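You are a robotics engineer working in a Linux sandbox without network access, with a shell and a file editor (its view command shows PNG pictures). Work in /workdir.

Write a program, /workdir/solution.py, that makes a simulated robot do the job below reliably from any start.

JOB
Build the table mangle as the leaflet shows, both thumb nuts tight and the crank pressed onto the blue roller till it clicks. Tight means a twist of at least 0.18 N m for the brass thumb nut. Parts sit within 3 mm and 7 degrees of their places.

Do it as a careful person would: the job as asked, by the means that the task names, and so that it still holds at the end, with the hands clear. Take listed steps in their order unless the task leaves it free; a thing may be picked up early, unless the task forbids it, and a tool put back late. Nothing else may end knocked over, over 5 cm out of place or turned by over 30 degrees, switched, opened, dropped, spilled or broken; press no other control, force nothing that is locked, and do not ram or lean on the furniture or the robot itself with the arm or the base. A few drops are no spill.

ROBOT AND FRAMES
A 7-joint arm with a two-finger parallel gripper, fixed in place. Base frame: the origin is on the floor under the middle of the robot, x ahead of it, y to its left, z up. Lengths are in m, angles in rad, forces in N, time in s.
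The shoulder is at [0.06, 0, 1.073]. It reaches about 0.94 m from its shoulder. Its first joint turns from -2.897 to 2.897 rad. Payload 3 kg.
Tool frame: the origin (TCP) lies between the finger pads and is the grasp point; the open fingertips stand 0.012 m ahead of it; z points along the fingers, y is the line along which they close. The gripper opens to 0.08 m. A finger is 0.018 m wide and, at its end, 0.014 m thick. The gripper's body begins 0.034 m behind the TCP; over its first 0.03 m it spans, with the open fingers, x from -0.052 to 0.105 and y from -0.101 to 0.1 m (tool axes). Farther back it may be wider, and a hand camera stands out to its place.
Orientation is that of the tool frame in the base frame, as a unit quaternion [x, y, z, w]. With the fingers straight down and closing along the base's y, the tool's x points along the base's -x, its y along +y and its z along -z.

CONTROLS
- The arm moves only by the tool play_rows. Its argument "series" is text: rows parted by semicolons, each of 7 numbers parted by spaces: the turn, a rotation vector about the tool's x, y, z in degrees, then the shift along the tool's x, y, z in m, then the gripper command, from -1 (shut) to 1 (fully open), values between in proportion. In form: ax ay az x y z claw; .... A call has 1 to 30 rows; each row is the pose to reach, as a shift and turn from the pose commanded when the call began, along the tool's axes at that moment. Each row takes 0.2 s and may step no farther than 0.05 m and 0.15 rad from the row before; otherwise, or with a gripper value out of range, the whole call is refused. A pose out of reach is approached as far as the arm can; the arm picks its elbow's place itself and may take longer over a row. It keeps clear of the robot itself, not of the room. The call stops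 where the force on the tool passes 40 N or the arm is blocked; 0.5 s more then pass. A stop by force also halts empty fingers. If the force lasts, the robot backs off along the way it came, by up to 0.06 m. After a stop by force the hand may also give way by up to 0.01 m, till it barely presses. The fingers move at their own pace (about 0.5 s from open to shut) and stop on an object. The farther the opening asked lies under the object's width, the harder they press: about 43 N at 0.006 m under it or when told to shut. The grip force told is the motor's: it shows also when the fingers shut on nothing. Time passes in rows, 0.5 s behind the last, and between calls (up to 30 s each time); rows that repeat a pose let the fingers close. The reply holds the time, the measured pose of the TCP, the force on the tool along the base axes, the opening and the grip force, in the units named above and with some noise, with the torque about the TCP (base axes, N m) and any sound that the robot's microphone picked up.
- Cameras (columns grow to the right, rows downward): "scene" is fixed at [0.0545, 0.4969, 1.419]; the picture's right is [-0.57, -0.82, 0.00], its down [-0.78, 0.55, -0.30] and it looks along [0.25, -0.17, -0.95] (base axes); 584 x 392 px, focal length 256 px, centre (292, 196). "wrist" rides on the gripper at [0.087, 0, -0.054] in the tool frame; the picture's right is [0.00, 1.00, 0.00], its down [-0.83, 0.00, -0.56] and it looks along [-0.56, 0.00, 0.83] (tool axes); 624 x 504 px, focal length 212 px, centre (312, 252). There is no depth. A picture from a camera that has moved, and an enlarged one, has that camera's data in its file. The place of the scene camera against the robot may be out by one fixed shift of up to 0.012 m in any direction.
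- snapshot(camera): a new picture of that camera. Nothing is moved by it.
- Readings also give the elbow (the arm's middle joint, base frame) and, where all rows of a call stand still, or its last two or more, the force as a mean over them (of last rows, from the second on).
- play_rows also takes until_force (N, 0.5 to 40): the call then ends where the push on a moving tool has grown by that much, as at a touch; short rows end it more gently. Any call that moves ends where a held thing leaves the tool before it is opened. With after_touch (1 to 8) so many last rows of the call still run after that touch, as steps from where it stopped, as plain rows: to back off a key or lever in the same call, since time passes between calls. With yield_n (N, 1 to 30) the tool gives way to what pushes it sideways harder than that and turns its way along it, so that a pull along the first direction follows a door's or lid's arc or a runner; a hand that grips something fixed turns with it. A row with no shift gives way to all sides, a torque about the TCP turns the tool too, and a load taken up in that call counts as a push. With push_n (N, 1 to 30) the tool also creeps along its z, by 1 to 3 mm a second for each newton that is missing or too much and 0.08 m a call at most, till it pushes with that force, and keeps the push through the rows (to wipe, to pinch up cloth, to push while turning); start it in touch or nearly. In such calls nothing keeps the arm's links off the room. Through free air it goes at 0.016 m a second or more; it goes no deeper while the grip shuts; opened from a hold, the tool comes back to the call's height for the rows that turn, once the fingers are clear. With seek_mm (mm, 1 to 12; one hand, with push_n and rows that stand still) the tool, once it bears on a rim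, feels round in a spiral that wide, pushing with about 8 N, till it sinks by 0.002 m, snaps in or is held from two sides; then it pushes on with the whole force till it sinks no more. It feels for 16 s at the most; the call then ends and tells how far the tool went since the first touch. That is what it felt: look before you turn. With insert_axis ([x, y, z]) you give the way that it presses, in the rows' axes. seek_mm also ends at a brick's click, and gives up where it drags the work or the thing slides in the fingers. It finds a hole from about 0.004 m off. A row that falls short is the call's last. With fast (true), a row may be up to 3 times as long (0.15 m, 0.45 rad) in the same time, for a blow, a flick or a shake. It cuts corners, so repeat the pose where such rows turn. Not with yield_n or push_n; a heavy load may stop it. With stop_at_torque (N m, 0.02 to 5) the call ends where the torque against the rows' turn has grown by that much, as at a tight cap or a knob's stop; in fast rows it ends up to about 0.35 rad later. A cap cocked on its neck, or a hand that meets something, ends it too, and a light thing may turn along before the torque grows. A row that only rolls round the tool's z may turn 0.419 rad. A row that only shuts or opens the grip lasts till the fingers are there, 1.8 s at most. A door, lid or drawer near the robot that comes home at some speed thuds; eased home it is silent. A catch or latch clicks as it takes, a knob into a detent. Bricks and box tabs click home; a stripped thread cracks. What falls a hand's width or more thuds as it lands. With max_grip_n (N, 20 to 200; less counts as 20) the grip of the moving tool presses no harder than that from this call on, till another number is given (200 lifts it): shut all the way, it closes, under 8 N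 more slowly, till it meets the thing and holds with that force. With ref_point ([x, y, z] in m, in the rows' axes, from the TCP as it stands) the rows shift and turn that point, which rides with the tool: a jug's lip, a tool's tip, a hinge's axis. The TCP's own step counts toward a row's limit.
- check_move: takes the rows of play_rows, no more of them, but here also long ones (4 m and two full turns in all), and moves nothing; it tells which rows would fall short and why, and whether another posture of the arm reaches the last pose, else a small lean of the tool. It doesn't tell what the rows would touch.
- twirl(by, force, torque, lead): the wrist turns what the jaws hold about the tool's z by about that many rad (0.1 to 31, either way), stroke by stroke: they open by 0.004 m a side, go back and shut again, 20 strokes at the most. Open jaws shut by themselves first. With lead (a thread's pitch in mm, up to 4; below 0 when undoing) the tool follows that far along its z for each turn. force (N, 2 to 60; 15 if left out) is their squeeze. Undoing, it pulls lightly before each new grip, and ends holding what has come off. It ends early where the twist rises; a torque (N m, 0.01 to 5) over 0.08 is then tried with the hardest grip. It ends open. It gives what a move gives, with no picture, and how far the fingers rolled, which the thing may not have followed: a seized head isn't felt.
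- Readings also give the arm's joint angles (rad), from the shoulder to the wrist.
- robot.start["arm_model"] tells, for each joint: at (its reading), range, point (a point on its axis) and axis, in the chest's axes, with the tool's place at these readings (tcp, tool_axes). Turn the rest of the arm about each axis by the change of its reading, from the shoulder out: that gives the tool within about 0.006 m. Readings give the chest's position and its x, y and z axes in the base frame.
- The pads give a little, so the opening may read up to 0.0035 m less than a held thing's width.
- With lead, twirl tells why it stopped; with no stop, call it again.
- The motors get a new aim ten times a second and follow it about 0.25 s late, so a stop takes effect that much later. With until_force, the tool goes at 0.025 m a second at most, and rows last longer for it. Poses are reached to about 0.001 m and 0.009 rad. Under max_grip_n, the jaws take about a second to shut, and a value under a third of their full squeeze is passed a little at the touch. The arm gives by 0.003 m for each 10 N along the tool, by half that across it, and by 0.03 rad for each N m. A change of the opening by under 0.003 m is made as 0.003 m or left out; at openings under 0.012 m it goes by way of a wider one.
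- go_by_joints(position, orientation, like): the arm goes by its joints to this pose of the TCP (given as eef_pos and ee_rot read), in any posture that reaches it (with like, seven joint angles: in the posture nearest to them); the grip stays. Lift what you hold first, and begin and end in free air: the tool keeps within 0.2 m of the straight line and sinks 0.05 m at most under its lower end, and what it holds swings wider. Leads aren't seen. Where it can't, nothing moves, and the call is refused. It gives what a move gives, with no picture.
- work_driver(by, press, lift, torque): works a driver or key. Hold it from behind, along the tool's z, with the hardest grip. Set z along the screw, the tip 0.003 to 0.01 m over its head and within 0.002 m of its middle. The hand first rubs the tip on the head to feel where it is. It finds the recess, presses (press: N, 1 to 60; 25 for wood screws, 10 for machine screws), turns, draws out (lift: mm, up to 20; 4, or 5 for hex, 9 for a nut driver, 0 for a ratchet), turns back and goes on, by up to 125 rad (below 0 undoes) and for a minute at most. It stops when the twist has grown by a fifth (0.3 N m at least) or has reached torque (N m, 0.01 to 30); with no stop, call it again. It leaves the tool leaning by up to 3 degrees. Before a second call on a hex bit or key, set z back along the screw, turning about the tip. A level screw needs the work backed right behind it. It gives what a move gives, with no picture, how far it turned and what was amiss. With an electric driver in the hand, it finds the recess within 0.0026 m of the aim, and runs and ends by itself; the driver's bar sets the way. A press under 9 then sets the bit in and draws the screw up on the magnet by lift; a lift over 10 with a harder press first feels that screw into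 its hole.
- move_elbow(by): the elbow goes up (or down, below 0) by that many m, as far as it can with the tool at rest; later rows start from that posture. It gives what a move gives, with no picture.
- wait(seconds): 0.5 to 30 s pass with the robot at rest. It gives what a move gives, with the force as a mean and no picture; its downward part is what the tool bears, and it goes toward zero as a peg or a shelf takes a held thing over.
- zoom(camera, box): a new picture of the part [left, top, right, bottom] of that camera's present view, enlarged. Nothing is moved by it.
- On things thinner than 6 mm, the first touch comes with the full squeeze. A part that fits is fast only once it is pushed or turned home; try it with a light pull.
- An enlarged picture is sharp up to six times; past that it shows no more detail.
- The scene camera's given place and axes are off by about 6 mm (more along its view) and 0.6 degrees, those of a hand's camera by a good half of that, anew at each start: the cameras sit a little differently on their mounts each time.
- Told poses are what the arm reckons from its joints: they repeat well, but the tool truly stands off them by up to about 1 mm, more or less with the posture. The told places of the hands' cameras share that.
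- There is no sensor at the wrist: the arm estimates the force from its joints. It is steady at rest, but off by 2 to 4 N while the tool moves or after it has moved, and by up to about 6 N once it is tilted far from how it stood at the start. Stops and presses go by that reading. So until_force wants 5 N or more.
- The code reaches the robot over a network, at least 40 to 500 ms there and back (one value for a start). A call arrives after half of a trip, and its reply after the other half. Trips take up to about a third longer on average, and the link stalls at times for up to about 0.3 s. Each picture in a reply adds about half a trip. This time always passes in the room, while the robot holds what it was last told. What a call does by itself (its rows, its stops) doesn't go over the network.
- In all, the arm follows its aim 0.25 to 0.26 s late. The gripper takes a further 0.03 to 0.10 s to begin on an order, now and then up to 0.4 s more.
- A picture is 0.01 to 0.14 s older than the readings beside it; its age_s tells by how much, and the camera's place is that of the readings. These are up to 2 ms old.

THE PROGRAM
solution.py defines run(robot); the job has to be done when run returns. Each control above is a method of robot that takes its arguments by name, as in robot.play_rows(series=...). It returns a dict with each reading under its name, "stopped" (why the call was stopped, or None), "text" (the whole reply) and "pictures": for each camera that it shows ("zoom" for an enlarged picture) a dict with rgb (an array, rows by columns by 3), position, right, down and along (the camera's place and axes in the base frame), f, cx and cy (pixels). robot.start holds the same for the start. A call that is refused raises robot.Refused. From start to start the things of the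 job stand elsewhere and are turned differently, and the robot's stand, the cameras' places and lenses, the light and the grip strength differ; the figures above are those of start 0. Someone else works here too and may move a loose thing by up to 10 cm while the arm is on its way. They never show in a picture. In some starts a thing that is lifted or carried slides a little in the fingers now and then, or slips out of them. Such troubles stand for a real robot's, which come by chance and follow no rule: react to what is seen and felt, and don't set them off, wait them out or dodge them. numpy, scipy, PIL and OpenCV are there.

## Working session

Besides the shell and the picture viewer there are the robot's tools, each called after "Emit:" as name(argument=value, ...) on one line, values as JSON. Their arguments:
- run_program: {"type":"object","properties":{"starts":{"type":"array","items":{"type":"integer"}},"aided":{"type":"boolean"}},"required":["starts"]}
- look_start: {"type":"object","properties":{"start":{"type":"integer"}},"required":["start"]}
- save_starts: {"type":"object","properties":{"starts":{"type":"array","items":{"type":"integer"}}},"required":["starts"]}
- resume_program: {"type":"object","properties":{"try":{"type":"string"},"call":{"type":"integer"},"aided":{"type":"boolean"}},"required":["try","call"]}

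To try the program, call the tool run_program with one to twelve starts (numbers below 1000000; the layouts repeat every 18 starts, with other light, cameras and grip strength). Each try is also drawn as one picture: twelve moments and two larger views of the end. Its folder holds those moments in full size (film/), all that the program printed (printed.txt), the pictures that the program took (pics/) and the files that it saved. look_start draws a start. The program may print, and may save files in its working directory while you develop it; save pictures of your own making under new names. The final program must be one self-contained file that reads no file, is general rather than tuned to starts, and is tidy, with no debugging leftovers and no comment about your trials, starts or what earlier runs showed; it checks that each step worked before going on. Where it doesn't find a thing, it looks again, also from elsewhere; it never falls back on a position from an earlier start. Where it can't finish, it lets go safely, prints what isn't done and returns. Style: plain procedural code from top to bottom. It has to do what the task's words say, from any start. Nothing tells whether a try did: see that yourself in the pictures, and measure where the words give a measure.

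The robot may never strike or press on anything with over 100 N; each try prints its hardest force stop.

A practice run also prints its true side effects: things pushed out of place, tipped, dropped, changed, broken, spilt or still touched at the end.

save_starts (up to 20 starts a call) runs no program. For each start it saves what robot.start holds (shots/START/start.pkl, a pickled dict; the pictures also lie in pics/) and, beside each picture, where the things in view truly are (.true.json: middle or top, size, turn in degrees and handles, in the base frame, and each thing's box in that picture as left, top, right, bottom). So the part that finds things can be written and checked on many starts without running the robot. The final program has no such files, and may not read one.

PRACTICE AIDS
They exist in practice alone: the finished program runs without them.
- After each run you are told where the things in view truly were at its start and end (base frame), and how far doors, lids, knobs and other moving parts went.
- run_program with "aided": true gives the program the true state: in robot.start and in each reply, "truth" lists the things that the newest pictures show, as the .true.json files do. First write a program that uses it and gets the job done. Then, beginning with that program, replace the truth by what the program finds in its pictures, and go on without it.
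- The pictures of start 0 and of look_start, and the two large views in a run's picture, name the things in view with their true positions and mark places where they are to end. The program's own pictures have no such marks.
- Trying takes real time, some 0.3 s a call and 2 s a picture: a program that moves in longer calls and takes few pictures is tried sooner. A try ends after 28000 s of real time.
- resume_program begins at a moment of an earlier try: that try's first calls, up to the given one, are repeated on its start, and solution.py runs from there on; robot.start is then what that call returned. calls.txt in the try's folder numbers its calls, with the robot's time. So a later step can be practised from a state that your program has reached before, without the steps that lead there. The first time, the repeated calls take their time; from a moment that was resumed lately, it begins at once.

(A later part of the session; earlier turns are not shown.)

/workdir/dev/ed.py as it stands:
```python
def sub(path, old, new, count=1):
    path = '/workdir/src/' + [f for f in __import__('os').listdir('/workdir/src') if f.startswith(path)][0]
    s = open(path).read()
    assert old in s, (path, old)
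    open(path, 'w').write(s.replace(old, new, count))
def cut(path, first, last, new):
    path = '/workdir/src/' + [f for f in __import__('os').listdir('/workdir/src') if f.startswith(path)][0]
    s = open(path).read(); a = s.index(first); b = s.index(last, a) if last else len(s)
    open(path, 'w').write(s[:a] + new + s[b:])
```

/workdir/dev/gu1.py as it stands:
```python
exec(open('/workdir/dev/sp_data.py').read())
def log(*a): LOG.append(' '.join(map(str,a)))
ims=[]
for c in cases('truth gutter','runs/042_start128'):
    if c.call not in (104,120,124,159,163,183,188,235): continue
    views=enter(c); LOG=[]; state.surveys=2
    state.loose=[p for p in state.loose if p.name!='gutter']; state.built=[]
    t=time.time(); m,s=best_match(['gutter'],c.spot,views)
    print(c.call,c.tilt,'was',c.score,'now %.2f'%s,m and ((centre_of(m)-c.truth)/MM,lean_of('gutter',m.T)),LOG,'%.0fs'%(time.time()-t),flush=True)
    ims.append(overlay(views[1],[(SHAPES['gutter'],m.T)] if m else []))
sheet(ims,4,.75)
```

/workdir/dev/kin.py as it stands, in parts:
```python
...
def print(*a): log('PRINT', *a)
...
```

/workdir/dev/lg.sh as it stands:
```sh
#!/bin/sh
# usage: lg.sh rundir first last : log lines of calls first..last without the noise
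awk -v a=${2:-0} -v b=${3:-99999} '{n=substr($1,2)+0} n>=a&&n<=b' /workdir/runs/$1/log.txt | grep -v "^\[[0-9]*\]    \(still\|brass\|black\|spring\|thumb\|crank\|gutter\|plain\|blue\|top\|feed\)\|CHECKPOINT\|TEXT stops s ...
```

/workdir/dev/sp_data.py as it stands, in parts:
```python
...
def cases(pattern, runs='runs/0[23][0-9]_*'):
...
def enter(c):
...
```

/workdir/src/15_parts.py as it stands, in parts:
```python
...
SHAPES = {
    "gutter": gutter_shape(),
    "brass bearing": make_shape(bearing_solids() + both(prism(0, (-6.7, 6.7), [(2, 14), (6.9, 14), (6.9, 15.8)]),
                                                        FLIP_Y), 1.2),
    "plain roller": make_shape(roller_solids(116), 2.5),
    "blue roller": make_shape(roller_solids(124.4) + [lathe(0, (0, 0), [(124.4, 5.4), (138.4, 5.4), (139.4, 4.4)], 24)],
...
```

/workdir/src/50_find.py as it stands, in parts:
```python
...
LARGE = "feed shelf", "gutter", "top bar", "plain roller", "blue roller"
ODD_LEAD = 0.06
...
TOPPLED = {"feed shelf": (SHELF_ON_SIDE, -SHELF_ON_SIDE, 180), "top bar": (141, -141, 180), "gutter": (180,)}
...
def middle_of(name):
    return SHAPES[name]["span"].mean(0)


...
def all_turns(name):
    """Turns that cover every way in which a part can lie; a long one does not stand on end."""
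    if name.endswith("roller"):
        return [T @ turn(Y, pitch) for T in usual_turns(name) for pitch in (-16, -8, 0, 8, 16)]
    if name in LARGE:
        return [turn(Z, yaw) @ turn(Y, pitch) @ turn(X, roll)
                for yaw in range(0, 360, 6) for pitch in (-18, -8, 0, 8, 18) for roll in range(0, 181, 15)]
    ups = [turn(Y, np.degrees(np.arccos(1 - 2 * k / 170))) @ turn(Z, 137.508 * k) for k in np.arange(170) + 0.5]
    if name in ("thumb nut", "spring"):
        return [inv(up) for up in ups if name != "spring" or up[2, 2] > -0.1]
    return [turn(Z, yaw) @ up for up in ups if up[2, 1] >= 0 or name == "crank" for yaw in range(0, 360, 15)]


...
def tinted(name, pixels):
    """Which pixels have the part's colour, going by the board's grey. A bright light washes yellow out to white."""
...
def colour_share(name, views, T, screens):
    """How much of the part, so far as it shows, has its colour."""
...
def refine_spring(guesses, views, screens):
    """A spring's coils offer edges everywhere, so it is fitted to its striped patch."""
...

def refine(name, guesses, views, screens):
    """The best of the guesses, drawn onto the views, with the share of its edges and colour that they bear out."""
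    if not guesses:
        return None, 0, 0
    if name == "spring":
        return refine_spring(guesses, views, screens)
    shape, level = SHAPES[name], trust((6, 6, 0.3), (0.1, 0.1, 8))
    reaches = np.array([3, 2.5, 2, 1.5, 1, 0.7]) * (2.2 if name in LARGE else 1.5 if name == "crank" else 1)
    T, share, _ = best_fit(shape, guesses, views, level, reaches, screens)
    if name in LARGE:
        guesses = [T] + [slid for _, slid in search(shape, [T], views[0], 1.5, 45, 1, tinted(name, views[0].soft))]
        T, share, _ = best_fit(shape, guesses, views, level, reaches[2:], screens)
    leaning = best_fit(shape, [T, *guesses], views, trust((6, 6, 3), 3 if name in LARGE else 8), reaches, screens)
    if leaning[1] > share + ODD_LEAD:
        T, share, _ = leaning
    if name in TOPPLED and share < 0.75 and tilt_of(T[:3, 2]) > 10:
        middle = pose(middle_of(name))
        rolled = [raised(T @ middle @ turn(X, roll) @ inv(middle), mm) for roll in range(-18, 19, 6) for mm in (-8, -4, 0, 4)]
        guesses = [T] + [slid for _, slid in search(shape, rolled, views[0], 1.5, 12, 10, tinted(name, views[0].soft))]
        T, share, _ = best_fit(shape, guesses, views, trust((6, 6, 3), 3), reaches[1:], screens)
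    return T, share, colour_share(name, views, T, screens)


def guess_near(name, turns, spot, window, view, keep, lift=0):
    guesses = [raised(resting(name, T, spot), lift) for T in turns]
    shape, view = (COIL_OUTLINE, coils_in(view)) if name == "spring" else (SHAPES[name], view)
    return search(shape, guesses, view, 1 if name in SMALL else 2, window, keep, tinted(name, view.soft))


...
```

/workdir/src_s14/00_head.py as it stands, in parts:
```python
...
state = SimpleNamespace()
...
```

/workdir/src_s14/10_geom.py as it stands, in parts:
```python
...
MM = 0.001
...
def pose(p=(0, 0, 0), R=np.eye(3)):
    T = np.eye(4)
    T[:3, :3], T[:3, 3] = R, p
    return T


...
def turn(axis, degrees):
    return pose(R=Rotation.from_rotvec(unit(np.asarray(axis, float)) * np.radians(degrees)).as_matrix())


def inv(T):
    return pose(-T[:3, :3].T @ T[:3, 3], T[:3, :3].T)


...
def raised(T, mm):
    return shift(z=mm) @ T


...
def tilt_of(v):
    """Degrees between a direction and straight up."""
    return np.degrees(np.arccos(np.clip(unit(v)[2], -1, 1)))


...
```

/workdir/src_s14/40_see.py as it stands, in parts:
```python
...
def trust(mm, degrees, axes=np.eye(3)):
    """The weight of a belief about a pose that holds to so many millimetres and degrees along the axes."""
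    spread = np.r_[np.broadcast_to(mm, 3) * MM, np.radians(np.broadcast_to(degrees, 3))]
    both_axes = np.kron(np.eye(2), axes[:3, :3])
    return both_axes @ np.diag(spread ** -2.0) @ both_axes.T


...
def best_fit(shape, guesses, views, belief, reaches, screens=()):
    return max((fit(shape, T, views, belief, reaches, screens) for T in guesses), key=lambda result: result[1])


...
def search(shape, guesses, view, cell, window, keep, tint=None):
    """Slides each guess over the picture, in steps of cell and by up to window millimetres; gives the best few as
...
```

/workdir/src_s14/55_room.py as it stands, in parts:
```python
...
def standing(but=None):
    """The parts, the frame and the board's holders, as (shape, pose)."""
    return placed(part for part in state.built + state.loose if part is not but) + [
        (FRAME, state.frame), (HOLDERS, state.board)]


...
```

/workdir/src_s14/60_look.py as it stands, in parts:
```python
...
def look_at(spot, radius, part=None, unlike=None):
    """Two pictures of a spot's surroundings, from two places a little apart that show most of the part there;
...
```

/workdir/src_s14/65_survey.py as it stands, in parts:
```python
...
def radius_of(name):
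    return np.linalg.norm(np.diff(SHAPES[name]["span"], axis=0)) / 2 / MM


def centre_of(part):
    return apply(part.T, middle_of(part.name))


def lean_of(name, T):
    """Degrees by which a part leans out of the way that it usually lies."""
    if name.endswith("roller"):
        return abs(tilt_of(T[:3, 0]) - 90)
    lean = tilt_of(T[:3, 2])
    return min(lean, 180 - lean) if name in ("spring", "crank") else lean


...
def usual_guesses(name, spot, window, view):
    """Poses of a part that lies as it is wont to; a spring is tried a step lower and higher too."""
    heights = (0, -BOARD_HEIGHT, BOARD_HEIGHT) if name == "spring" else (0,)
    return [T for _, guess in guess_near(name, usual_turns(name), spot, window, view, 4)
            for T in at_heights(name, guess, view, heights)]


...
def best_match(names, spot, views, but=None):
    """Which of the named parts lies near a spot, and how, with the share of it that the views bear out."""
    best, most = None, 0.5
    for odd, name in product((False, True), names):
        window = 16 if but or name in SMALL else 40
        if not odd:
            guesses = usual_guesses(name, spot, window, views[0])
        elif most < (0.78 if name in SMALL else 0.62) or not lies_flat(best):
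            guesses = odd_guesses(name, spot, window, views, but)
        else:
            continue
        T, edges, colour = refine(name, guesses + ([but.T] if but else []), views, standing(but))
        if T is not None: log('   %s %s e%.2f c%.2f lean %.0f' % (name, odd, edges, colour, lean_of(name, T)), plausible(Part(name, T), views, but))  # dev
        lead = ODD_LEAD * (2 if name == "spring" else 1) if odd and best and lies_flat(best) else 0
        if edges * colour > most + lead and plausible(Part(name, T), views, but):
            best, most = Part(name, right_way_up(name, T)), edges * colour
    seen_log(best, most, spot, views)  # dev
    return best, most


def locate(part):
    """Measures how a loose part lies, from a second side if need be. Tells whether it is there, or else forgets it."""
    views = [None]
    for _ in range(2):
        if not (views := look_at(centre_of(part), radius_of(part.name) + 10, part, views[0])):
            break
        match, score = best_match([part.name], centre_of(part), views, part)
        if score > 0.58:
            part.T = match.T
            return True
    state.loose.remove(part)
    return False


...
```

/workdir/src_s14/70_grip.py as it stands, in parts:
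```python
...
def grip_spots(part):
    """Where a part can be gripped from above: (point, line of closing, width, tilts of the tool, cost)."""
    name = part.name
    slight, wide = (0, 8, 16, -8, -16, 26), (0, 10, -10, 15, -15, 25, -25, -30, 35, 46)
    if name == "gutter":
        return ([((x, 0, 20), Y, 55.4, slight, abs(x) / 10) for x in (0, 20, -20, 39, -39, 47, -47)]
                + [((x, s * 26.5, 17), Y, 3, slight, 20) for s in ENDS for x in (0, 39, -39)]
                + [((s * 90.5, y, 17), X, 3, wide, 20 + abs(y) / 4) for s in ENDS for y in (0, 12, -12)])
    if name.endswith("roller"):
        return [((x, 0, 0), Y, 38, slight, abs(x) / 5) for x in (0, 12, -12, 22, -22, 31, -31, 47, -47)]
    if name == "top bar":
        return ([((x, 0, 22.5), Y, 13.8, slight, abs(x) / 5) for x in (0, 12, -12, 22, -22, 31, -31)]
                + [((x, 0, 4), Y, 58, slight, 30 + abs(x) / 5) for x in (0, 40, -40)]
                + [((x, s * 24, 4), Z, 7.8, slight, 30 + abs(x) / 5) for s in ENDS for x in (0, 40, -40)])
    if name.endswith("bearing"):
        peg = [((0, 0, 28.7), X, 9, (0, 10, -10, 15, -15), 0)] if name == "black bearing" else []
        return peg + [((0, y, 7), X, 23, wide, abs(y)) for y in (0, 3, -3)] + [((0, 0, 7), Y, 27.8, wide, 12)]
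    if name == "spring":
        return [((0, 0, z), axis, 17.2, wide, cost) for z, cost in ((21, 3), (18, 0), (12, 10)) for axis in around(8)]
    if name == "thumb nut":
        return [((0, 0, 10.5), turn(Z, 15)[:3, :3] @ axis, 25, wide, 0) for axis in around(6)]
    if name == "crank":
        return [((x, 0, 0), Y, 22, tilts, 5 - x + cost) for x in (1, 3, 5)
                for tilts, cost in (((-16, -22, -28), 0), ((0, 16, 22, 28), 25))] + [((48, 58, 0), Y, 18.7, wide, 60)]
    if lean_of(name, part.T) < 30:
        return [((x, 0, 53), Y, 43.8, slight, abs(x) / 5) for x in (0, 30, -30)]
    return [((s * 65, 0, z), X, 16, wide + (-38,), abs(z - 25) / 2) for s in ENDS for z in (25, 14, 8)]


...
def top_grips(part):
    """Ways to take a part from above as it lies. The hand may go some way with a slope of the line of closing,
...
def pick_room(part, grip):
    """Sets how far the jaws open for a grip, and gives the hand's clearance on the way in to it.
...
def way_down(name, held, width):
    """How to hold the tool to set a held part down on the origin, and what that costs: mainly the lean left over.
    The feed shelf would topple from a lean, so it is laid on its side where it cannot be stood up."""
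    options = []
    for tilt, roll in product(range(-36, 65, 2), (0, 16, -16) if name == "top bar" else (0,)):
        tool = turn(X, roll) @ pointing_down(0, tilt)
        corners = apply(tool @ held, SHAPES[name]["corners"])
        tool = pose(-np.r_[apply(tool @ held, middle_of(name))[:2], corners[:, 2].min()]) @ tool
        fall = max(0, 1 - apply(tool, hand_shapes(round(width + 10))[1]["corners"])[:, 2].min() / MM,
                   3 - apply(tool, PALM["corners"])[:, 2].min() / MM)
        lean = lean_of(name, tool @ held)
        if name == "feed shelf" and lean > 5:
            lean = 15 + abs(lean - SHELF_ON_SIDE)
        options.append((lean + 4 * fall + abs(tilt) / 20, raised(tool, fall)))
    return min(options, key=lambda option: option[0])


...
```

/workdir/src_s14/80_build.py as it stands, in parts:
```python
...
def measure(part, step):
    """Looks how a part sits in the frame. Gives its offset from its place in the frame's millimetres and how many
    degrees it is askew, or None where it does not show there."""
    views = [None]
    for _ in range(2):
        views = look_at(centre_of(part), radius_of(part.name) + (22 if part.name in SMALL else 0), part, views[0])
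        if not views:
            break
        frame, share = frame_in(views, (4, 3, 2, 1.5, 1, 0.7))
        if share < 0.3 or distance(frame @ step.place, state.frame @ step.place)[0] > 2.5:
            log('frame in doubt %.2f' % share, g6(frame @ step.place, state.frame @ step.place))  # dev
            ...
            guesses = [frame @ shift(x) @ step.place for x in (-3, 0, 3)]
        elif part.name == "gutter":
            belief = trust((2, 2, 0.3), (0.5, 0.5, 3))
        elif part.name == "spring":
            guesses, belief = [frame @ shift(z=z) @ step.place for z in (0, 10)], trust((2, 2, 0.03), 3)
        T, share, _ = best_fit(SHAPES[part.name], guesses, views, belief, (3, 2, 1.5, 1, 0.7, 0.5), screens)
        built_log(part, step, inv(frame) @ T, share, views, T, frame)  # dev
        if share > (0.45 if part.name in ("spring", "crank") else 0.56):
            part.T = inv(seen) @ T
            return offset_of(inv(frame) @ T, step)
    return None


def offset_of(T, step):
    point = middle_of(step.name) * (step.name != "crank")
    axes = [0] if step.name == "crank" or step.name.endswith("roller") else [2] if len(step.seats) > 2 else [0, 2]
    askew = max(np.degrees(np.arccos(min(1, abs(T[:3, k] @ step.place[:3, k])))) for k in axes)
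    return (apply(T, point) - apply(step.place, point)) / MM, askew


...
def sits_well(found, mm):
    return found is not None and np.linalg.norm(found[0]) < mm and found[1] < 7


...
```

View /workdir/dev/t.png

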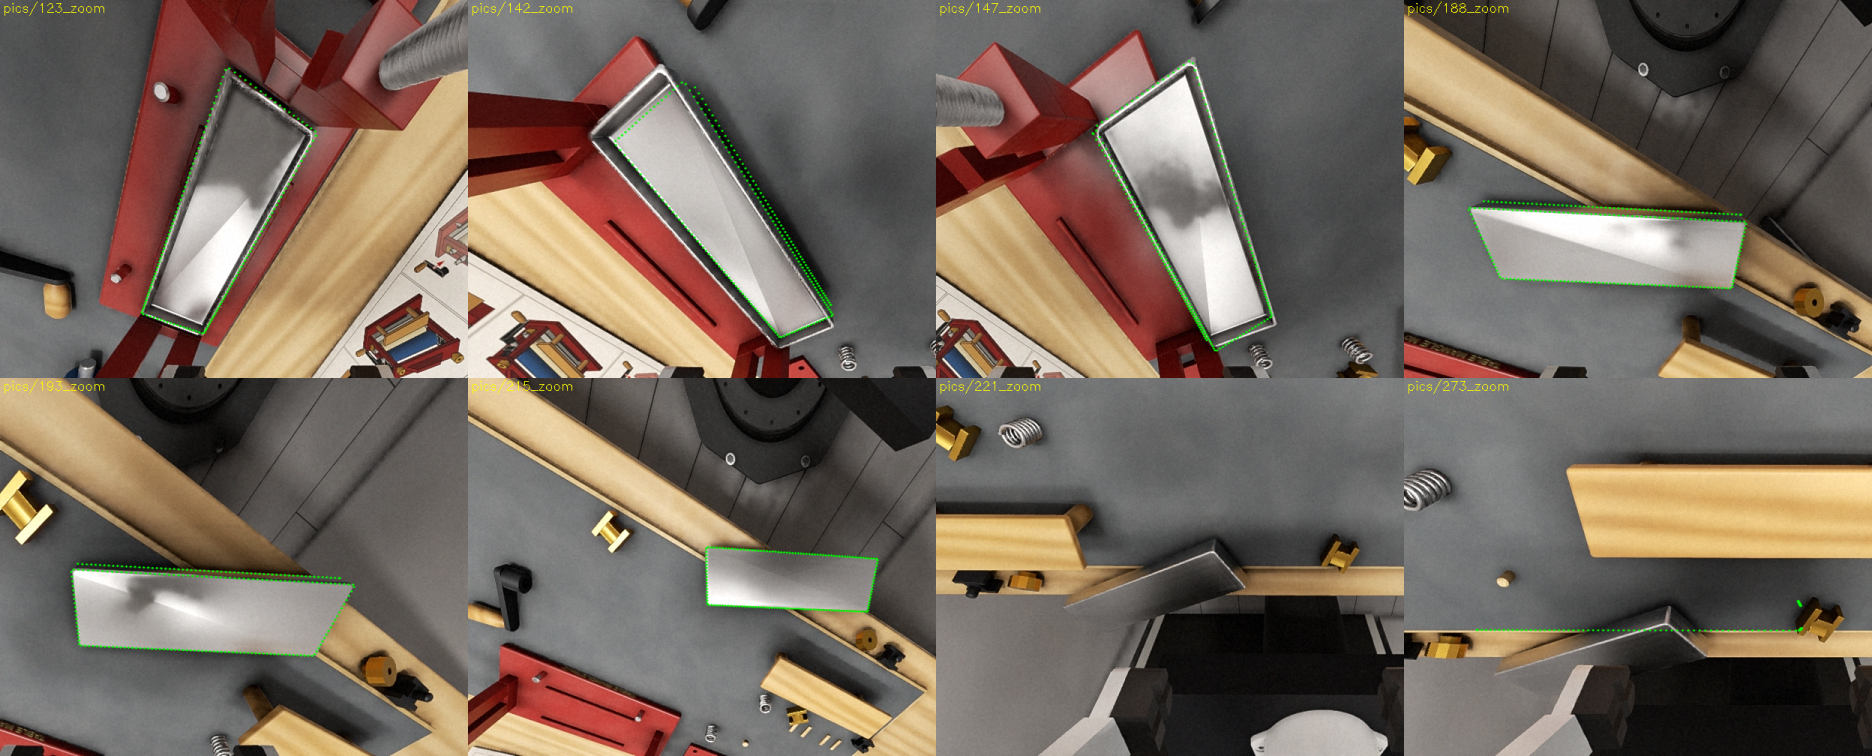

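```bash
cd /workdir && python - <<'E'
exec(open('dev/ed.py').read())
sub('50','''        return [turn(Z, yaw) @ turn(Y, pitch) @ turn(X, roll)
                for yaw in range(0, 360, 6) for pitch in (-18, -8, 0, 8, 18) for roll in range(0, 181, 15)]
''','''        return [turn(Z, yaw) @ turn(Y, pitch) @ turn(X, roll) for yaw in range(0, 360, 6)
                for pitch in (-18, -8, 0, 8, 18) for roll in range(0, 91 if name == "gutter" else 181, 15)]
''')
cut('50','def refine(name','def guess_near','''def refine_solid(name, guesses, views, screens):
    """Fits a part as if it lay level, and then as if it leant on something, which has to fit clearly better."""
    shape, level = SHAPES[name], trust((6, 6, 0.3), (0.1, 0.1, 8))
    reaches = np.array([3, 2.5, 2, 1.5, 1, 0.7]) * (2.2 if name in LARGE else 1.5 if name == "crank" else 1)
    T, share, _ = best_fit(shape, guesses, views, level, reaches, screens)
    if name in LARGE:
        guesses = [T] + [slid for _, slid in search(shape, [T], views[0], 1.5, 45, 1, tinted(name, views[0].soft))]
        T, share, _ = best_fit(shape, guesses, views, level, reaches[2:], screens)
    leaning = best_fit(shape, [T, *guesses], views, trust((6, 6, 3), 3 if name in LARGE else 8), reaches, screens)
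    if leaning[1] > share + ODD_LEAD:
        T, share, _ = leaning
    if name in TOPPLED and share < 0.75 and tilt_of(T[:3, 2]) > 10:
        middle = pose(middle_of(name))
        rolled = [raised(T @ middle @ turn(X, roll) @ inv(middle), mm) for roll in range(-18, 19, 6) for mm in (-8, -4, 0, 4)]
        guesses = [T] + [slid for _, slid in search(shape, rolled, views[0], 1.5, 12, 10, tinted(name, views[0].soft))]
        T, share, _ = best_fit(shape, guesses, views, trust((6, 6, 3), 3), reaches[1:], screens)
    return T, share, colour_share(name, views, T, screens)


def refine(name, guesses, views, screens):
    """The best of the guesses, drawn onto the views, with the share of its edges and colour that they bear out.
    An overturned gutter shows a mere outline, which an upright one has too, so that counts for less."""
    if name == "spring" and guesses:
        return refine_spring(guesses, views, screens)
    overturned = [T for T in guesses if name == "gutter" and tilt_of(T[:3, 2]) > 100]
    others = [T for T in guesses if name != "gutter" or tilt_of(T[:3, 2]) <= 100]
    results = [(None, 0, 0)]
    for some, weight in (others, 1), (overturned, 0.8):
        if some:
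            T, edges, colour = refine_solid(name, some, views, screens)
            results.append((T, edges * weight, colour))
    return max(results[::-1], key=lambda result: result[1])


''')
E
python dev/gu1.py
```

```text
104 0 was 0.85 now 0.89 (array([ 0.96, -0.17, -1.12]), np.float64(0.12492612338233758)) ['   gutter False e0.72 c1.00 lean 176 True', '   gutter True e0.89 c1.00 lean 0 True'] 13s
120 0 was 0.94 now 0.87 (array([-0.22,  1.17, -1.39]), np.float64(0.2374390029783397)) ['   gutter False e0.63 c1.00 lean 180 True', '   gutter True e0.87 c1.00 lean 0 True'] 14s
124 0 was 0.93 now 0.91 (array([-0.01,  0.52, -1.98]), np.float64(0.14328842284349375)) ['   gutter False e0.46 c1.00 lean 8 False', '   gutter True e0.91 c1.00 lean 0 True'] 13s
159 180 was 0.91 now 0.72 (array([-0.02,  0.04, -0.82]), np.float64(177.42879973026763)) ['   gutter False e0.72 c1.00 lean 177 True', '   gutter True e0.79 c1.00 lean 58 False'] 13s
163 180 was 0.89 now 0.65 (array([ 0.07, -0.85, -0.86]), np.float64(179.91244045496572)) ['   gutter False e0.65 c1.00 lean 180 True', '   gutter True e0.76 c1.00 lean 60 False'] 12s
183 167 was 0.57 now 0.50 None ['   gutter False e0.72 c1.00 lean 172 False', '   gutter True e0.78 c1.00 lean 73 False'] 12s
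188 167 was 0.62 now 0.62 (array([ 38.58, -91.21,  61.19]), np.float64(50.431827829101465)) ['   gutter False e0.27 c1.00 lean 162 False', '   gutter True e0.62 c1.00 lean 50 True'] 13s
235 167 was 0.76 now 0.76 (array([ 80.71, -49.95,  34.98]), np.float64(45.55478369579435)) ['   gutter False e0.26 c1.00 lean 158 False', '   gutter True e0.76 c1.00 lean 46 True'] 12s
```

View /workdir/dev/t.png

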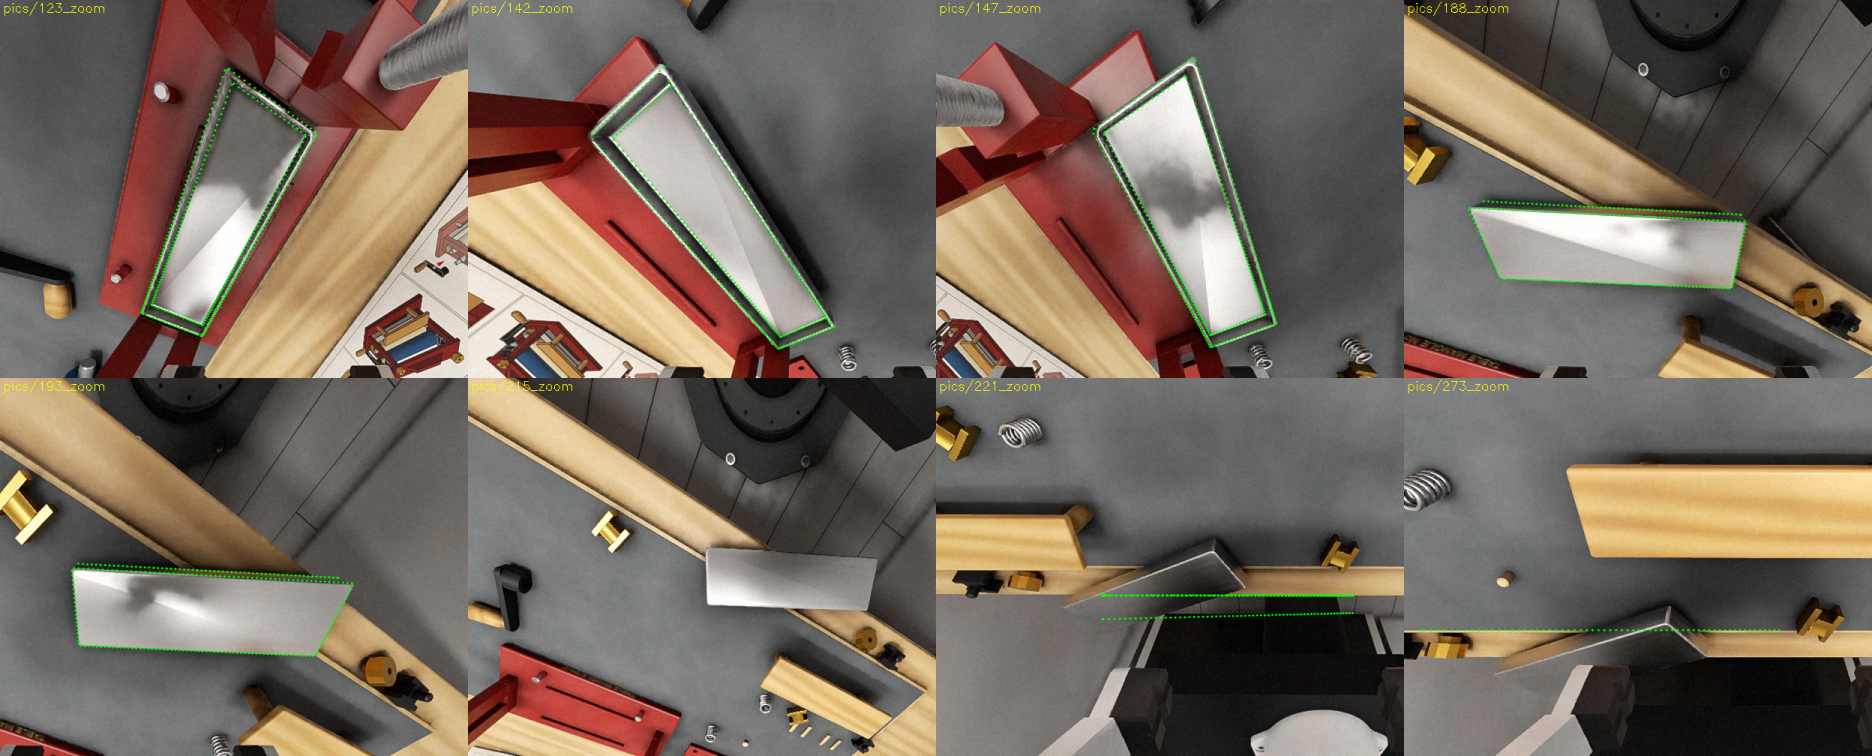

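```bash
cd /workdir && python - <<'E'
exec(open('dev/ed.py').read())
sub('50','range(0, 91 if name == "gutter" else 181, 15)','range(0, 31 if name == "gutter" else 181, 15)')
cut('50','def refine_solid(name','def guess_near','''def refine(name, guesses, views, screens):
    """The best of the guesses, drawn onto the views, with the share of its edges and colour that they bear out.
    An overturned gutter shows a mere outline, which an upright one has too, so that counts for less."""
    if not guesses:
        return None, 0, 0
    if name == "spring":
        return refine_spring(guesses, views, screens)
    shape, level = SHAPES[name], trust((6, 6, 0.3), (0.1, 0.1, 8))
    reaches = np.array([3, 2.5, 2, 1.5, 1, 0.7]) * (2.2 if name in LARGE else 1.5 if name == "crank" else 1)
    T, share, _ = best_fit(shape, guesses, views, level, reaches, screens)
    if name in LARGE:
        guesses = [T] + [slid for _, slid in search(shape, [T], views[0], 1.5, 45, 1, tinted(name, views[0].soft))]
        T, share, _ = best_fit(shape, guesses, views, level, reaches[2:], screens)
    leaning = best_fit(shape, [T, *guesses], views, trust((6, 6, 3), 3 if name in LARGE else 8), reaches, screens)
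    if leaning[1] > share + ODD_LEAD:
        T, share, _ = leaning
    if name in TOPPLED and share < 0.75 and tilt_of(T[:3, 2]) > 10:
        middle = pose(middle_of(name))
        rolled = [raised(T @ middle @ turn(X, roll) @ inv(middle), mm) for roll in range(-18, 19, 6) for mm in (-8, -4, 0, 4)]
        guesses = [T] + [slid for _, slid in search(shape, rolled, views[0], 1.5, 12, 10, tinted(name, views[0].soft))]
        T, share, _ = best_fit(shape, guesses, views, trust((6, 6, 3), 3), reaches[1:], screens)
    return T, share * (0.8 if name == "gutter" and T[2, 2] < 0 else 1), colour_share(name, views, T, screens)


''')
sub('65','''            guesses = usual_guesses(name, spot, window, views[0])
''','''            guesses = usual_guesses(name, spot, window, views[0]) + ([but.T] if but else [])
''')
sub('65','refine(name, guesses + ([but.T] if but else []), views, standing(but))','refine(name, guesses, views, standing(but))')
sub('70','for tilt, roll in product(range(-36, 65, 2),','for tilt, roll in product(range(-64, 65, 2),')
sub('70','''        return ([((x, 0, 20), Y, 55.4, slight, abs(x) / 10) for x in (0, 20, -20, 39, -39, 47, -47)]
''','''        if part.T[2, 2] < 0:
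            return [((x, 0, 4), Y, 55.4, wide, 0) for x in (60, -60, 80, -80)]
        return ([((x, 0, 20), Y, 55.4, slight, abs(x) / 10) for x in (0, 20, -20, 39, -39, 47, -47)]
''')
sub('80','''    views = [None]
    for _ in range(2):
        views = look_at(centre_of(part), radius_of(part.name) + (22''','''    views, found = [None], None
    for _ in range(2):
        views = look_at(centre_of(part), radius_of(part.name) + (22''')
sub('80','''            part.T = inv(seen) @ T
            return offset_of(inv(frame) @ T, step)
    return None
''','''            part.T, found = inv(seen) @ T, offset_of(inv(frame) @ T, step)
            if sits_well(found, 2.8):
                break
    return found
''')
sub('80','''    """Looks how a part sits in the frame. Gives its offset from its place in the frame's millimetres and how many
    degrees it is askew, or None where it does not show there."""''','''    """Looks how a part sits in the frame, from a second side if it seems amiss. Gives its offset from its place in
    the frame's millimetres and how many degrees it is askew, or None where it does not show there."""''')
E
python dev/gu1.py; cat > dev/gu2.py <<'E'
exec(open('/workdir/dev/sp_data.py').read())
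def log(*a): pass
c=[c for c in cases('truth gutter','runs/042_start128') if c.call==163][0]
views=enter(c); state.surveys=2; state.failed=[]
state.loose=[p for p in state.loose if p.name!='gutter']; state.built=[]
m,s=best_match(['gutter'],c.spot,views); state.loose.append(m)
for g in sorted(top_grips(m),key=lambda g:g.cost+1.5*way_down('gutter',g.held,g.width)[0])[:12]:
    cost,tool=way_down('gutter',g.held,g.width)
    print(g.point,'tilt %.0f'%np.degrees(np.arcsin(g.tool[2,0])),'-> %.0f'%np.degrees(np.arcsin(tool[2,0])),'lean %.0f'%lean_of('gutter',tool@g.held),'cost %.0f'%cost,'z %.0f'%(tool[2,3]/MM),pick_room(m,g))
E
python dev/gu2.py
```

```text
104 0 was 0.85 now 0.89 (array([ 0.96, -0.17, -1.12]), np.float64(0.12492612338233758)) ['   gutter False e0.72 c1.00 lean 176 True', '   gutter True e0.89 c1.00 lean 0 True'] 8s
120 0 was 0.94 now 0.85 (array([-0.06,  0.57,  0.07]), np.float64(0.13967853648480122)) ['   gutter False e0.63 c1.00 lean 180 True', '   gutter True e0.85 c1.00 lean 0 True'] 9s
124 0 was 0.93 now 0.90 (array([-0.  ,  0.6 , -1.98]), np.float64(0.19548408409960505)) ['   gutter False e0.39 c1.00 lean 175 True', '   gutter True e0.90 c1.00 lean 0 True'] 10s
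159 180 was 0.91 now 0.72 (array([-0.02,  0.04, -0.82]), np.float64(177.42879973026763)) ['   gutter False e0.72 c1.00 lean 177 True', '   gutter True e0.61 c1.00 lean 25 True'] 9s
163 180 was 0.89 now 0.65 (array([ 0.07, -0.85, -0.86]), np.float64(179.91244045496572)) ['   gutter False e0.65 c1.00 lean 180 True', '   gutter True e0.63 c1.00 lean 32 True'] 9s
183 167 was 0.57 now 0.50 None ['   gutter False e0.72 c1.00 lean 172 False', '   gutter True e0.49 c1.00 lean 8 True'] 9s
188 167 was 0.62 now 0.56 (array([ 61.81, -68.75,  35.04]), np.float64(48.906562457316944)) ['   gutter False e0.27 c1.00 lean 162 False', '   gutter True e0.56 c1.00 lean 49 True'] 9s
235 167 was 0.76 now 0.75 (array([ 91.06, -49.38,  46.03]), np.float64(44.1266155210506)) ['   gutter False e0.26 c1.00 lean 158 False', '   gutter True e0.75 c1.00 lean 44 True'] 10s
(-80, 0, 4) tilt 46 -> -64 lean 70 cost 73 z 161 6.689842550044668
(-60, 0, 4) tilt 46 -> -64 lean 70 cost 73 z 143 7.0
(60, 0, 4) tilt 46 -> -64 lean 70 cost 73 z 143 0
(80, 0, 4) tilt 46 -> -64 lean 70 cost 73 z 161 0
(-80, 0, 4) tilt 35 -> -64 lean 81 cost 84 z 170 7.0
(-60, 0, 4) tilt 35 -> -64 lean 81 cost 84 z 150 7.0
(60, 0, 4) tilt 35 -> -64 lean 81 cost 84 z 150 0
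(80, 0, 4) tilt 35 -> -64 lean 81 cost 84 z 170 0
(-80, 0, 4) tilt -30 -> 64 lean 86 cost 89 z 172 1.7324779686113816
(-60, 0, 4) tilt -30 -> 64 lean 86 cost 89 z 152 7.0
(60, 0, 4) tilt -30 -> 64 lean 86 cost 89 z 152 0
(80, 0, 4) tilt -30 -> 64 lean 86 cost 89 z 172 0
```

```bash
cd /workdir && ls runs/042_start128/cp*; cat dev/resume.sh; sh dev/resume.sh runs/042_start128/cp154.pkl; sed -n 150,156p runs/042_start128/calls.txt | cut -c1-150
```

```text
runs/042_start128/cp012.pkl
runs/042_start128/cp018.pkl
runs/042_start128/cp054.pkl
runs/042_start128/cp100.pkl
runs/042_start128/cp110.pkl
runs/042_start128/cp116.pkl
runs/042_start128/cp144.pkl
runs/042_start128/cp148.pkl
runs/042_start128/cp154.pkl
runs/042_start128/cp183.pkl
runs/042_start128/cp188.pkl
runs/042_start128/cp212.pkl
runs/042_start128/cp216.pkl
runs/042_start128/cp217.pkl
runs/042_start128/cp218.pkl
runs/042_start128/cp220.pkl
runs/042_start128/cp221.pkl
runs/042_start128/cp222.pkl
runs/042_start128/cp224.pkl
runs/042_start128/cp225.pkl
runs/042_start128/cp226.pkl
runs/042_start128/cp230.pkl
runs/042_start128/cp242.pkl
runs/042_start128/cp248.pkl
runs/042_start128/cp252.pkl
runs/042_start128/cp256.pkl
runs/042_start128/cp260.pkl
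runs/042_start128/cp266.pkl
runs/042_start128/cp272.pkl
runs/042_start128/cp276.pkl
runs/042_start128/cp280.pkl
runs/042_start128/cp284.pkl
runs/042_start128/cp288.pkl
runs/042_start128/cp294.pkl
runs/042_start128/cp298.pkl
runs/042_start128/cp302.pkl
runs/042_start128/cp314.pkl
runs/042_start128/cp317.pkl
runs/042_start128/cp324.pkl
runs/042_start128/cp339.pkl
runs/042_start128/cp347.pkl
runs/042_start128/cp352.pkl
runs/042_start128/cp356.pkl
runs/042_start128/cp363.pkl
#!/bin/sh
# usage: resume.sh checkpoint.pkl extra.py
cd /workdir; cp="$1"; shift; cat src/[0-8]*.py dev/devlib.py "$@" > solution.py; echo "CP = '$(base64 -w0 $cp)'" >> solution.py; python -c "import solution"
150 368.6 s zoom
151 371.5 s play_rows
152 371.5 s zoom
153 374.3 s play_rows
154 374.4 s zoom
155 382.4 s move_elbow
156 386.9 s play_rows
```

Emit:
resume_program(try="042_start128", call=154, aided=true)

```text
start 128: the program ran to its end; ended at 2044 s after 868 calls; force stops 0; side effects: none; picture: runs/048_start128/film.png
truly, at the start (base frame, m): table mangle frame middle [0.613, 0.03, 0.808], turned -90.0 degrees; mangle gutter middle [0.453, 0.087, 0.737], turned 82.0 degrees; plain roller middle [0.635, -0.285, 0.748], turned -178.0 degrees; drive roller middle [0.56, -0.296, 0.748], turned 178.0 degrees; brass bearing middle [0.363, 0.004, 0.736], turned 67.0 degrees; black bearing middle [0.325, 0.349, 0.736], turned 176.0 degrees; coil spring middle [0.56, 0.2, 0.741], turned -90.0 degrees; brass bearing middle [0.466, 0.297, 0.736], turned 45.0 degrees; black bearing middle [0.462, 0.423, 0.741], turned 167.0 degrees; coil spring middle [0.468, 0.242, 0.741], turned 78.0 degrees; mangle top bar middle [0.635, 0.295, 0.742], turned -90.0 degrees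; feed shelf middle [0.4, 0.29, 0.757], turned -90.0 degrees; brass thumb nut middle [0.327, 0.304, 0.73], turned 99.0 degrees; brass thumb nut middle [0.545, 0.427, 0.737], turned -25.0 degrees; black roller crank middle [0.49, -0.094, 0.739], turned 7.0 degrees; grey work board middle [0.51, 0.0, 0.732], turned -90.0 degrees
truly, at the end (base frame, m): table mangle frame middle [0.614, 0.03, 0.808], turned -90.0 degrees; mangle gutter middle [0.623, 0.03, 0.749], turned -90.0 degrees; plain roller middle [0.622, 0.029, 0.78], turned 0.0 degrees; drive roller middle [0.623, 0.018, 0.818], turned -180.0 degrees; brass bearing middle [0.623, 0.13, 0.766], turned -90.0 degrees; black bearing middle [0.622, -0.071, 0.837], turned 90.0 degrees; black bearing middle [0.622, 0.129, 0.837], turned 90.0 degrees; mangle top bar middle [0.623, 0.029, 0.876], turned 90.0 degrees; feed shelf middle [0.571, 0.03, 0.769], turned 90.0 degrees; brass thumb nut middle [0.603, -0.07, 0.879], turned -37.0 degrees; brass thumb nut middle [0.643, 0.13, 0.879], turned -81.0 degrees; black roller crank middle [0.623, -0.127, 0.79], turned 0.0 degrees; grey work board middle [0.51, 0.0, 0.732], turned -90.0 degrees
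Trying again: the gutter met something in front of its place.
Trying again: the gutter met something in front of its place.
Trying again: the gutter has slipped out of the fingers.
Trying again: the feed shelf has slipped out of the fingers.
Trying again: the brass bearing has slipped out of the fingers.
The mangle is built.
```

```bash
cd /workdir && sh dev/lg.sh 048_start128 0 420 190 | grep -v "^\[[0-9]*\]    [a-z ]* \(True\|False\) e" | head -150
```

```text
[154] ===== 0 gutter
[155] elbow 0.015 [-0.1   0.41 -0.57  1.73  0.    1.35 -0.67] [ 0.3 -0.2 -0.5 -0.   0.2 -0.1]
[161] frame in survey 0.83 [-0.1  0.2 -0.3  0.1  0.1 -0.2]
[161]    large gutter 0.71 [-105. -263.    8.]
[165] match gutter 0.71 [-105. -262.    8.] lean 177 truth gutter T180 [ 0.3 -0.4 -0.2]
[165] survey, large done; missing []
[165] survey done; missing []
[169] match gutter 0.68 [-105. -262.    8.] lean 177 truth gutter T180 [ 0.1 -0.5 -0.2]
[173] match feed shelf 0.88 [-260. -222.   27.] lean 0 truth feed shelf T0 [ 0.7  0.1 -0.7]
[173] grip gutter [-80   0   4] [0. 1. 0.] tilt 46 69.4
[175] hover fit 0.86 [ 0.  -0.1  0.1  0.2 -0.3  0.1]
[177] feel 30.0 left 0.5 F [-0.2 -1.   2.8] None [-0.2 -0.   0.5 -0.2 -0.   0.1]
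[178] gripped w 56.1 of 55.4 F [-0.1 -1.1  2.3] [-0.4  0.2  0.2 -0.1  0.1  0. ]
[179] swung 0.78/0.78 [ 0.1 -0.2  0.1 -0.1  0.2  0.1]
[179] in hand 0.78/0.84 w 56.1 [ 0.1 -0.2  0.1 -0.1  0.2  0.1] [ 0.1 -0.1  1.1 -0.   0.3  0.4]
[180] put down gutter [ -45.9  -210.18  161.43] tilt -64 lean 70
[183] feel 20.0 left 0.3 F [-1.  -2.9  3.3] None [ 0.5 -0.3  0.3 -0.  -0.   0.1]
[186] elbow 0.207 [ 1.42 -0.24 -1.77  2.68  0.93  1.11 -2.62] [-0.3  0.   0.6 -0.1 -0.   0.2]
[186] DETOUR [ 1.42 -0.24 -1.77  2.68  0.93  1.11 -2.62] [ -11.75 -210.18  178.09] [ -70.87 -160.31  205.55] 24.386295089924516
[191] match gutter 0.67 [ -31. -210.    7.] lean 0 truth gutter T0 [-0.1 18.2 -1.3]
[195] match feed shelf 0.90 [-260. -223.   28.] lean 2 truth feed shelf T0 [-0.2 -0.2 -0.5]
[195] grip gutter [47  0 20] [0. 1. 0.] tilt 8 69.4
[198] hover fit 0.68 [ 0.2  0.8  0.4  0.6  0.1 -0. ]
[200] feel 30.0 left 0.1 F [ 0.9 -0.8  1.1] None [ 0.4 -0.2  0.1 -0.2  0.1 -0. ]
[201] gripped w 55.4 of 55.4 F [ 0.7 -0.9  1.1] [-0.2 -0.4  0.2  0.1  0.2 -0. ]
[202] swung 0.60/0.60 [-0.1 -0.1 -0.4 -0.   0.   0.1]
[202] in hand 0.60/0.61 w 55.4 [-0.1 -0.1 -0.4 -0.   0.   0.1] [-3.  -0.1 -1.3  0.1 -0.2  0.2]
[203] seat room 5.7
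[205] swung 0.63/0.51 [-0.3  0.  -1.3 -0.  -1.4  0.1]
[205] in hand 0.63/0.63 w 55.4 [-0.   0.  -0.  -0.   0.   0.1] [-3.   0.  -0.8 -0.2 -0.6  0.3]
[206] frame here 0.78 [-0.1  0.  -0.2 -0.  -0.  -0.1]
[210] feel 75.0 left 49.3 F [-5.8  2.3  0.2] None [ -0.7 -49.3  -0.7  -0.3   0.   -1.6]
[214] feel 55.3 left 43.0 F [-5.   2.8  1.4] None [ -1.1 -43.   -1.1  -0.3  -0.1  -1.7]
[217] feel 49.0 left 46.6 F [-5.2  0.5  1.7] None [ -0.3 -46.6  -1.   -0.2   0.   -1.5]
[221] feel 52.6 left 38.7 F [-8.1  4.1  1.5] None [ -1.5 -38.7  -1.5  -0.3   0.1  -1.8]
[227] feel 45.1 left 13.2 F [-8.8  4.4  1.6] None [ -1.7 -13.2  -0.6  -0.6   0.4  -1.3]
[228] TROUBLE the gutter met something in front of its place
[231] whole frame 0.84 [ 0.   0.2  0.3 -0.  -0.   0.1]
[231] seat room 5.6
[234] swung 0.49/0.53 [ 0.4 -0.   1.3 -0.   1.5  0.1]
[234] in hand 0.49/0.60 w 55.4 [-0.  0.  0.  0.  0.  0.] [-1.8 -0.7  3.3 -0.1  1.6  0.6]
[234] in hand 0.49/0.62 w 55.4 [-0.  0.  0.  0.  0.  0.] [-10.   -0.2   0.1   0.    0.1  -0. ]
[235] frame here 0.77 [ 0.   0.2  0.  -0.   0.  -0. ]
[239] feel 75.0 left 50.3 F [-1.2 -0.3  1.4] STOP [  0.4 -50.3  -1.2  -0.5  -0.   -1.4]
[243] feel 56.3 left 49.2 F [ 0.2 -1.3  1.5] STOP [ -0.  -49.2  -0.3  -0.3  -0.2  -1.1]
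[244] feel 49.2 left 46.6 F [-5.2  0.1  1.4] None [ -0.3 -46.6  -1.1  -0.5  -0.   -1.6]
[248] feel 52.6 left 39.0 F [-8.2  3.4  1.9] None [ -1.2 -39.   -1.2  -0.4  -0.   -1.9]
[253] feel 46.0 left 22.5 F [-9.7  4.5  1.4] None [ -1.2 -22.5   0.1  -0.6   0.2  -1.6]
[257] feel 28.5 left 13.9 F [-8.5  0.6  1.6] None [ -1.8 -13.9  -0.3  -0.6   0.1  -1.7]
[258] TROUBLE the gutter met something in front of its place
[259] put down gutter [ -96.83 -179.94   19.81] tilt 8 lean 0
[261] feel 20.1 left 1.7 F [ 0.7 -0.5  0.9] STOP [ 0.1 -0.8  1.7 -0.1 -0.3 -0.2]
[265] whole frame 0.83 [-0.1  0.5  0.1 -0.   0.   0.2]
[269] match gutter 0.92 [ -30. -180.    7.] lean 0 truth gutter T0 [ 0.1 -0.1 -1. ]
[273] match feed shelf 0.93 [-260. -223.   27.] lean 2 truth feed shelf T0 [-0.4 -0.3 -0.6]
[273] grip gutter [47  0 20] [0. 1. 0.] tilt 8 69.4
[276] hover fit 0.89 [ 0.  -0.5  0.1  0.3 -0.2 -0. ]
[278] feel 30.0 left -0.6 F [-0.8  0.2  1.5] None [ 0.3  0.2 -0.6  0.3 -0.1 -0.3]
[279] gripped w 55.4 of 55.4 F [-0.8  0.1  1.6] [ 0.3 -0.2 -0.5  0.  -0.4 -0.2]
[280] swung 0.84/0.84 [-0.2 -0.2 -0.3  0.1  0.1  0. ]
[280] in hand 0.84/0.86 w 55.4 [-0.2 -0.2 -0.3  0.1  0.1  0. ] [-0.  -0.1 -0.6  0.3  0.1  0.1]
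[281]    TEXT stopped in row 5: the held thing left the tool; the commanded pose is now the measured one
[281] TROUBLE the gutter has slipped out of the fingers
[287] frame in survey 0.82 [ 0.4 -0.1 -0.4 -0.   0.1  0.2]
[287]    large gutter 0.93 [ -34. -179.    7.]
[291] match gutter 0.90 [ -34. -179.    7.] lean 0 truth gutter T0 [ 0.5 -0.2 -1.1]
[291] survey, large done; missing []
[291] survey done; missing []
[295] match gutter 0.92 [ -34. -179.    7.] lean 0 truth gutter T0 [ 0.4 -0.2 -0.8]
[299] match feed shelf 0.90 [-260. -222.   27.] lean 2 truth feed shelf T0 [-0.2 -0.2 -1. ]
[299] grip gutter [47  0 20] [0. 1. 0.] tilt 8 69.4
[302] hover fit 0.91 [ 0.3 -0.6 -0.2  0.2 -0.2 -0.1]
[304] feel 30.0 left -0.2 F [ 1.7 -0.7  1.3] None [ 0.1  0.5 -0.2 -0.  -0.1  0.1]
[305] gripped w 55.4 of 55.4 F [ 1.3 -1.2  2.2] [ 0.4 -0.1 -0.3 -0.1  0.   0.1]
[306] swung 0.82/0.82 [-0.3 -0.4 -0.4 -0.   0.   0.3]
[306] in hand 0.82/0.87 w 55.4 [-0.3 -0.4 -0.4 -0.   0.   0.3] [ 0.  -0.3 -0.9 -0.   0.1  0.4]
[307] seat room 6.4
[309] swung 0.81/0.71 [-0.3  0.  -1.3 -0.  -1.4 -0. ]
[309] in hand 0.81/0.88 w 55.4 [ 0.   0.  -0.  -0.   0.   0.2] [-2.7  0.  -1.2  0.  -3.   0. ]
[310] frame here 0.79 [ 0.3  0.5  0.1 -0.  -0.   0.1]
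[318] feel 75.0 left -0.7 F [ 0.3 -0.7 -0.3] None [ 0.3  0.7  0.7  0.1  0.2 -0.3]
[319] frame here 0.84 [ 0.4  0.5 -0.1 -0.1  0.1  0.1]
[322] feel 25.3 left -0.1 F [ 0.1 -0.6  1.7] None [ 0.1 -0.  -0.1  0.1  0.1 -0.3]
[328] SITS gutter 0.85 [ 0.4  0.2 -0.1] 0.8 truth [ 0. -0.  1.] T0 frame [-0.1  0.5 -0.5]
[328] ===== 1 brass bearing
[329] elbow 0.014 [ 0.41  0.47 -0.39  1.94  0.25  0.77  1.45] [ 0.9 -0.3  0.   0.   0.2  0. ]
[333] match brass bearing 0.91 [  26. -259.    8.] lean 0 truth brass bearing T0 [-0.1 -0.3  1. ]
[337] match feed shelf 0.92 [-260. -223.   28.] lean 2 truth feed shelf T0 [-0.5 -0.2 -0.4]
[337] grip brass bearing [ 0 -3  7] [1. 0. 0.] tilt 10 37
[339] hover fit 0.93 [-0.2 -0.   0.5 -0.2  0.1  0.1]
[341] feel 30.0 left -0.1 F [0.6 0.8 0.9] None [ 0.   0.6 -0.1 -0.3  0.1  0.1]
[342] gripped w 23.1 of 23.0 F [0.6 0.9 1. ] [ 0.5 -0.  -0.   0.1  0.3  0.1]
[343] swung 0.92/0.92 [ 0.1 -0.1  0.2  0.1  0.2  0.2]
[343] in hand 0.92/0.94 w 23.1 [ 0.1 -0.1  0.2  0.1  0.2  0.2] [ 0.  -0.2  0.3  0.4  0.4  0.5]
[344] seat room 6.9
[347] swung 0.91/0.91 [ 0.4  0.  -0.  -0.1  1.4  0.1]
[347] in hand 0.91/0.92 w 23.1 [-0.   0.  -0.  -0.   0.1  0.1] [-0.7  0.1  0.5 -0.4 -0.5 -0.1]
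[348] frame here 0.85 [0.3 0.8 0.6 0.1 0.  0.1]
[353] feel 47.4 left -0.1 F [ 1.6 -1.2  0. ] None [ 0.  -0.2 -0.1  0.3  0.1 -0.2]
[359] SITS brass bearing 0.92 [0.3 0.1 0.4] 0.5 truth [ 1.   0.  -0.9] T0 frame [0.7 0.5 0.2]
[359] ===== 2 brass bearing
[363] match brass bearing 0.92 [-267. -156.    8.] lean 0 truth brass bearing T0 [ 0.6 -0.6  1.3]
[367] match feed shelf 0.91 [-260. -222.   27.] lean 0 truth feed shelf T0 [ 0.7 -0.1 -0.6]
[371] match feed shelf 0.90 [-260. -221.   27.] lean 0 truth feed shelf T0 [ 0.8 -0.2 -0.7]
[371] grip feed shelf [ 0  0 53] [0. 1. 0.] tilt 0 57.8
[373] hover fit 0.90 [-0.4  0.1 -0.2  0.2 -0.   0. ]
[375] feel 30.0 left 0.2 F [ 0.8 -1.7  0.9] None [-0.   0.7  0.2 -0.1 -0.2  0.1]
[376] gripped w 43.2 of 43.8 F [ 1.  -1.9  1.5] [ 0.2 -0.5 -0.1  0.  -0.1 -0. ]
[377] swung 0.83/0.83 [-0.1  0.1  0.1  0.   0.2  0.1]
[377] in hand 0.83/0.87 w 43.2 [-0.1  0.1  0.1  0.   0.2  0.1] [0.  0.  0.3 0.1 0.4 0.1]
[378] put down feed shelf [ -50.65 -240.07   53.2 ] tilt 0 lean 0
[380]    TEXT stopped in row 5: the held thing left the tool; the commanded pose is now the measured one
[380] TROUBLE the feed shelf has slipped out of the fingers
[380] DETOUR [ 1.07  0.09 -0.73  2.91  0.36  0.17  1.56] [ -50.96 -239.94   81.57] [-200.    -97.18  279.99] 30
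[380] WAY OUT 5 56.21340756184185
[387] frame in survey 0.87 [ 0.6 -0.1  0.2 -0.   0.   0.1]
[387]    large feed shelf 0.90 [ -52. -238.   28.]
[388] elbow 0.031 [-0.12  0.4  -0.55  1.73 -0.01  1.35 -0.66] [-0.3 -0.6  0.2  0.1 -0.1 -0.1]
[392] match feed shelf 0.80 [ -51. -238.   28.] lean 0 truth feed shelf T0 [ 0.  -0.  -0.5]
[392] survey, large done; missing []
[392] survey done; missing []
[396] match brass bearing 0.90 [-267. -156.    8.] lean 0 truth brass bearing T0 [ 0.1 -0.6  1.1]
[400] match feed shelf 0.80 [ -51. -238.   28.] lean 0 truth feed shelf T0 [-0.1 -0.1 -0.5]
[400] grip brass bearing [0 0 7] [0. 1. 0.] tilt 0 41.8
[402] hover fit 0.89 [-0.1 -0.2  0.3  0.2 -0.2 -0. ]
[404] feel 30.0 left 0.9 F [0.6 0.1 0.6] None [ 0.5  0.2  0.9 -0.1  0.   0.2]
[405] gripped w 27.7 of 27.8 F [ 0.5 -0.4  0.6] [ 0.1 -0.6  0.9  0.   0.1  0.2]
[406] swung 0.86/0.86 [-0.2  0.   0.  -0.   0.  -0.4]
[406] in hand 0.86/0.87 w 27.7 [-0.2  0.   0.  -0.   0.  -0.4] [-0.   0.  -0.1  0.1  0.6 -0.3]
[407] put down brass bearing [-259.95 -210.6    15.01] tilt 0 lean 0
[409] feel 20.0 left 0.9 F [ 2.5 -0.2  0.4] None [0.6 0.3 0.9 0.  0.1 0.3]
[415] match brass bearing 0.85 [-259. -209.    8.] lean 0 truth brass bearing T0 [-0.1 -0.   0.9]
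[419] match feed shelf 0.91 [ -51. -238.   27.] lean 0 truth feed shelf T0 [ 0.2  0.  -0.9]
[419] grip brass bearing [ 0 -3  7] [1. 0. 0.] tilt 10 37
```

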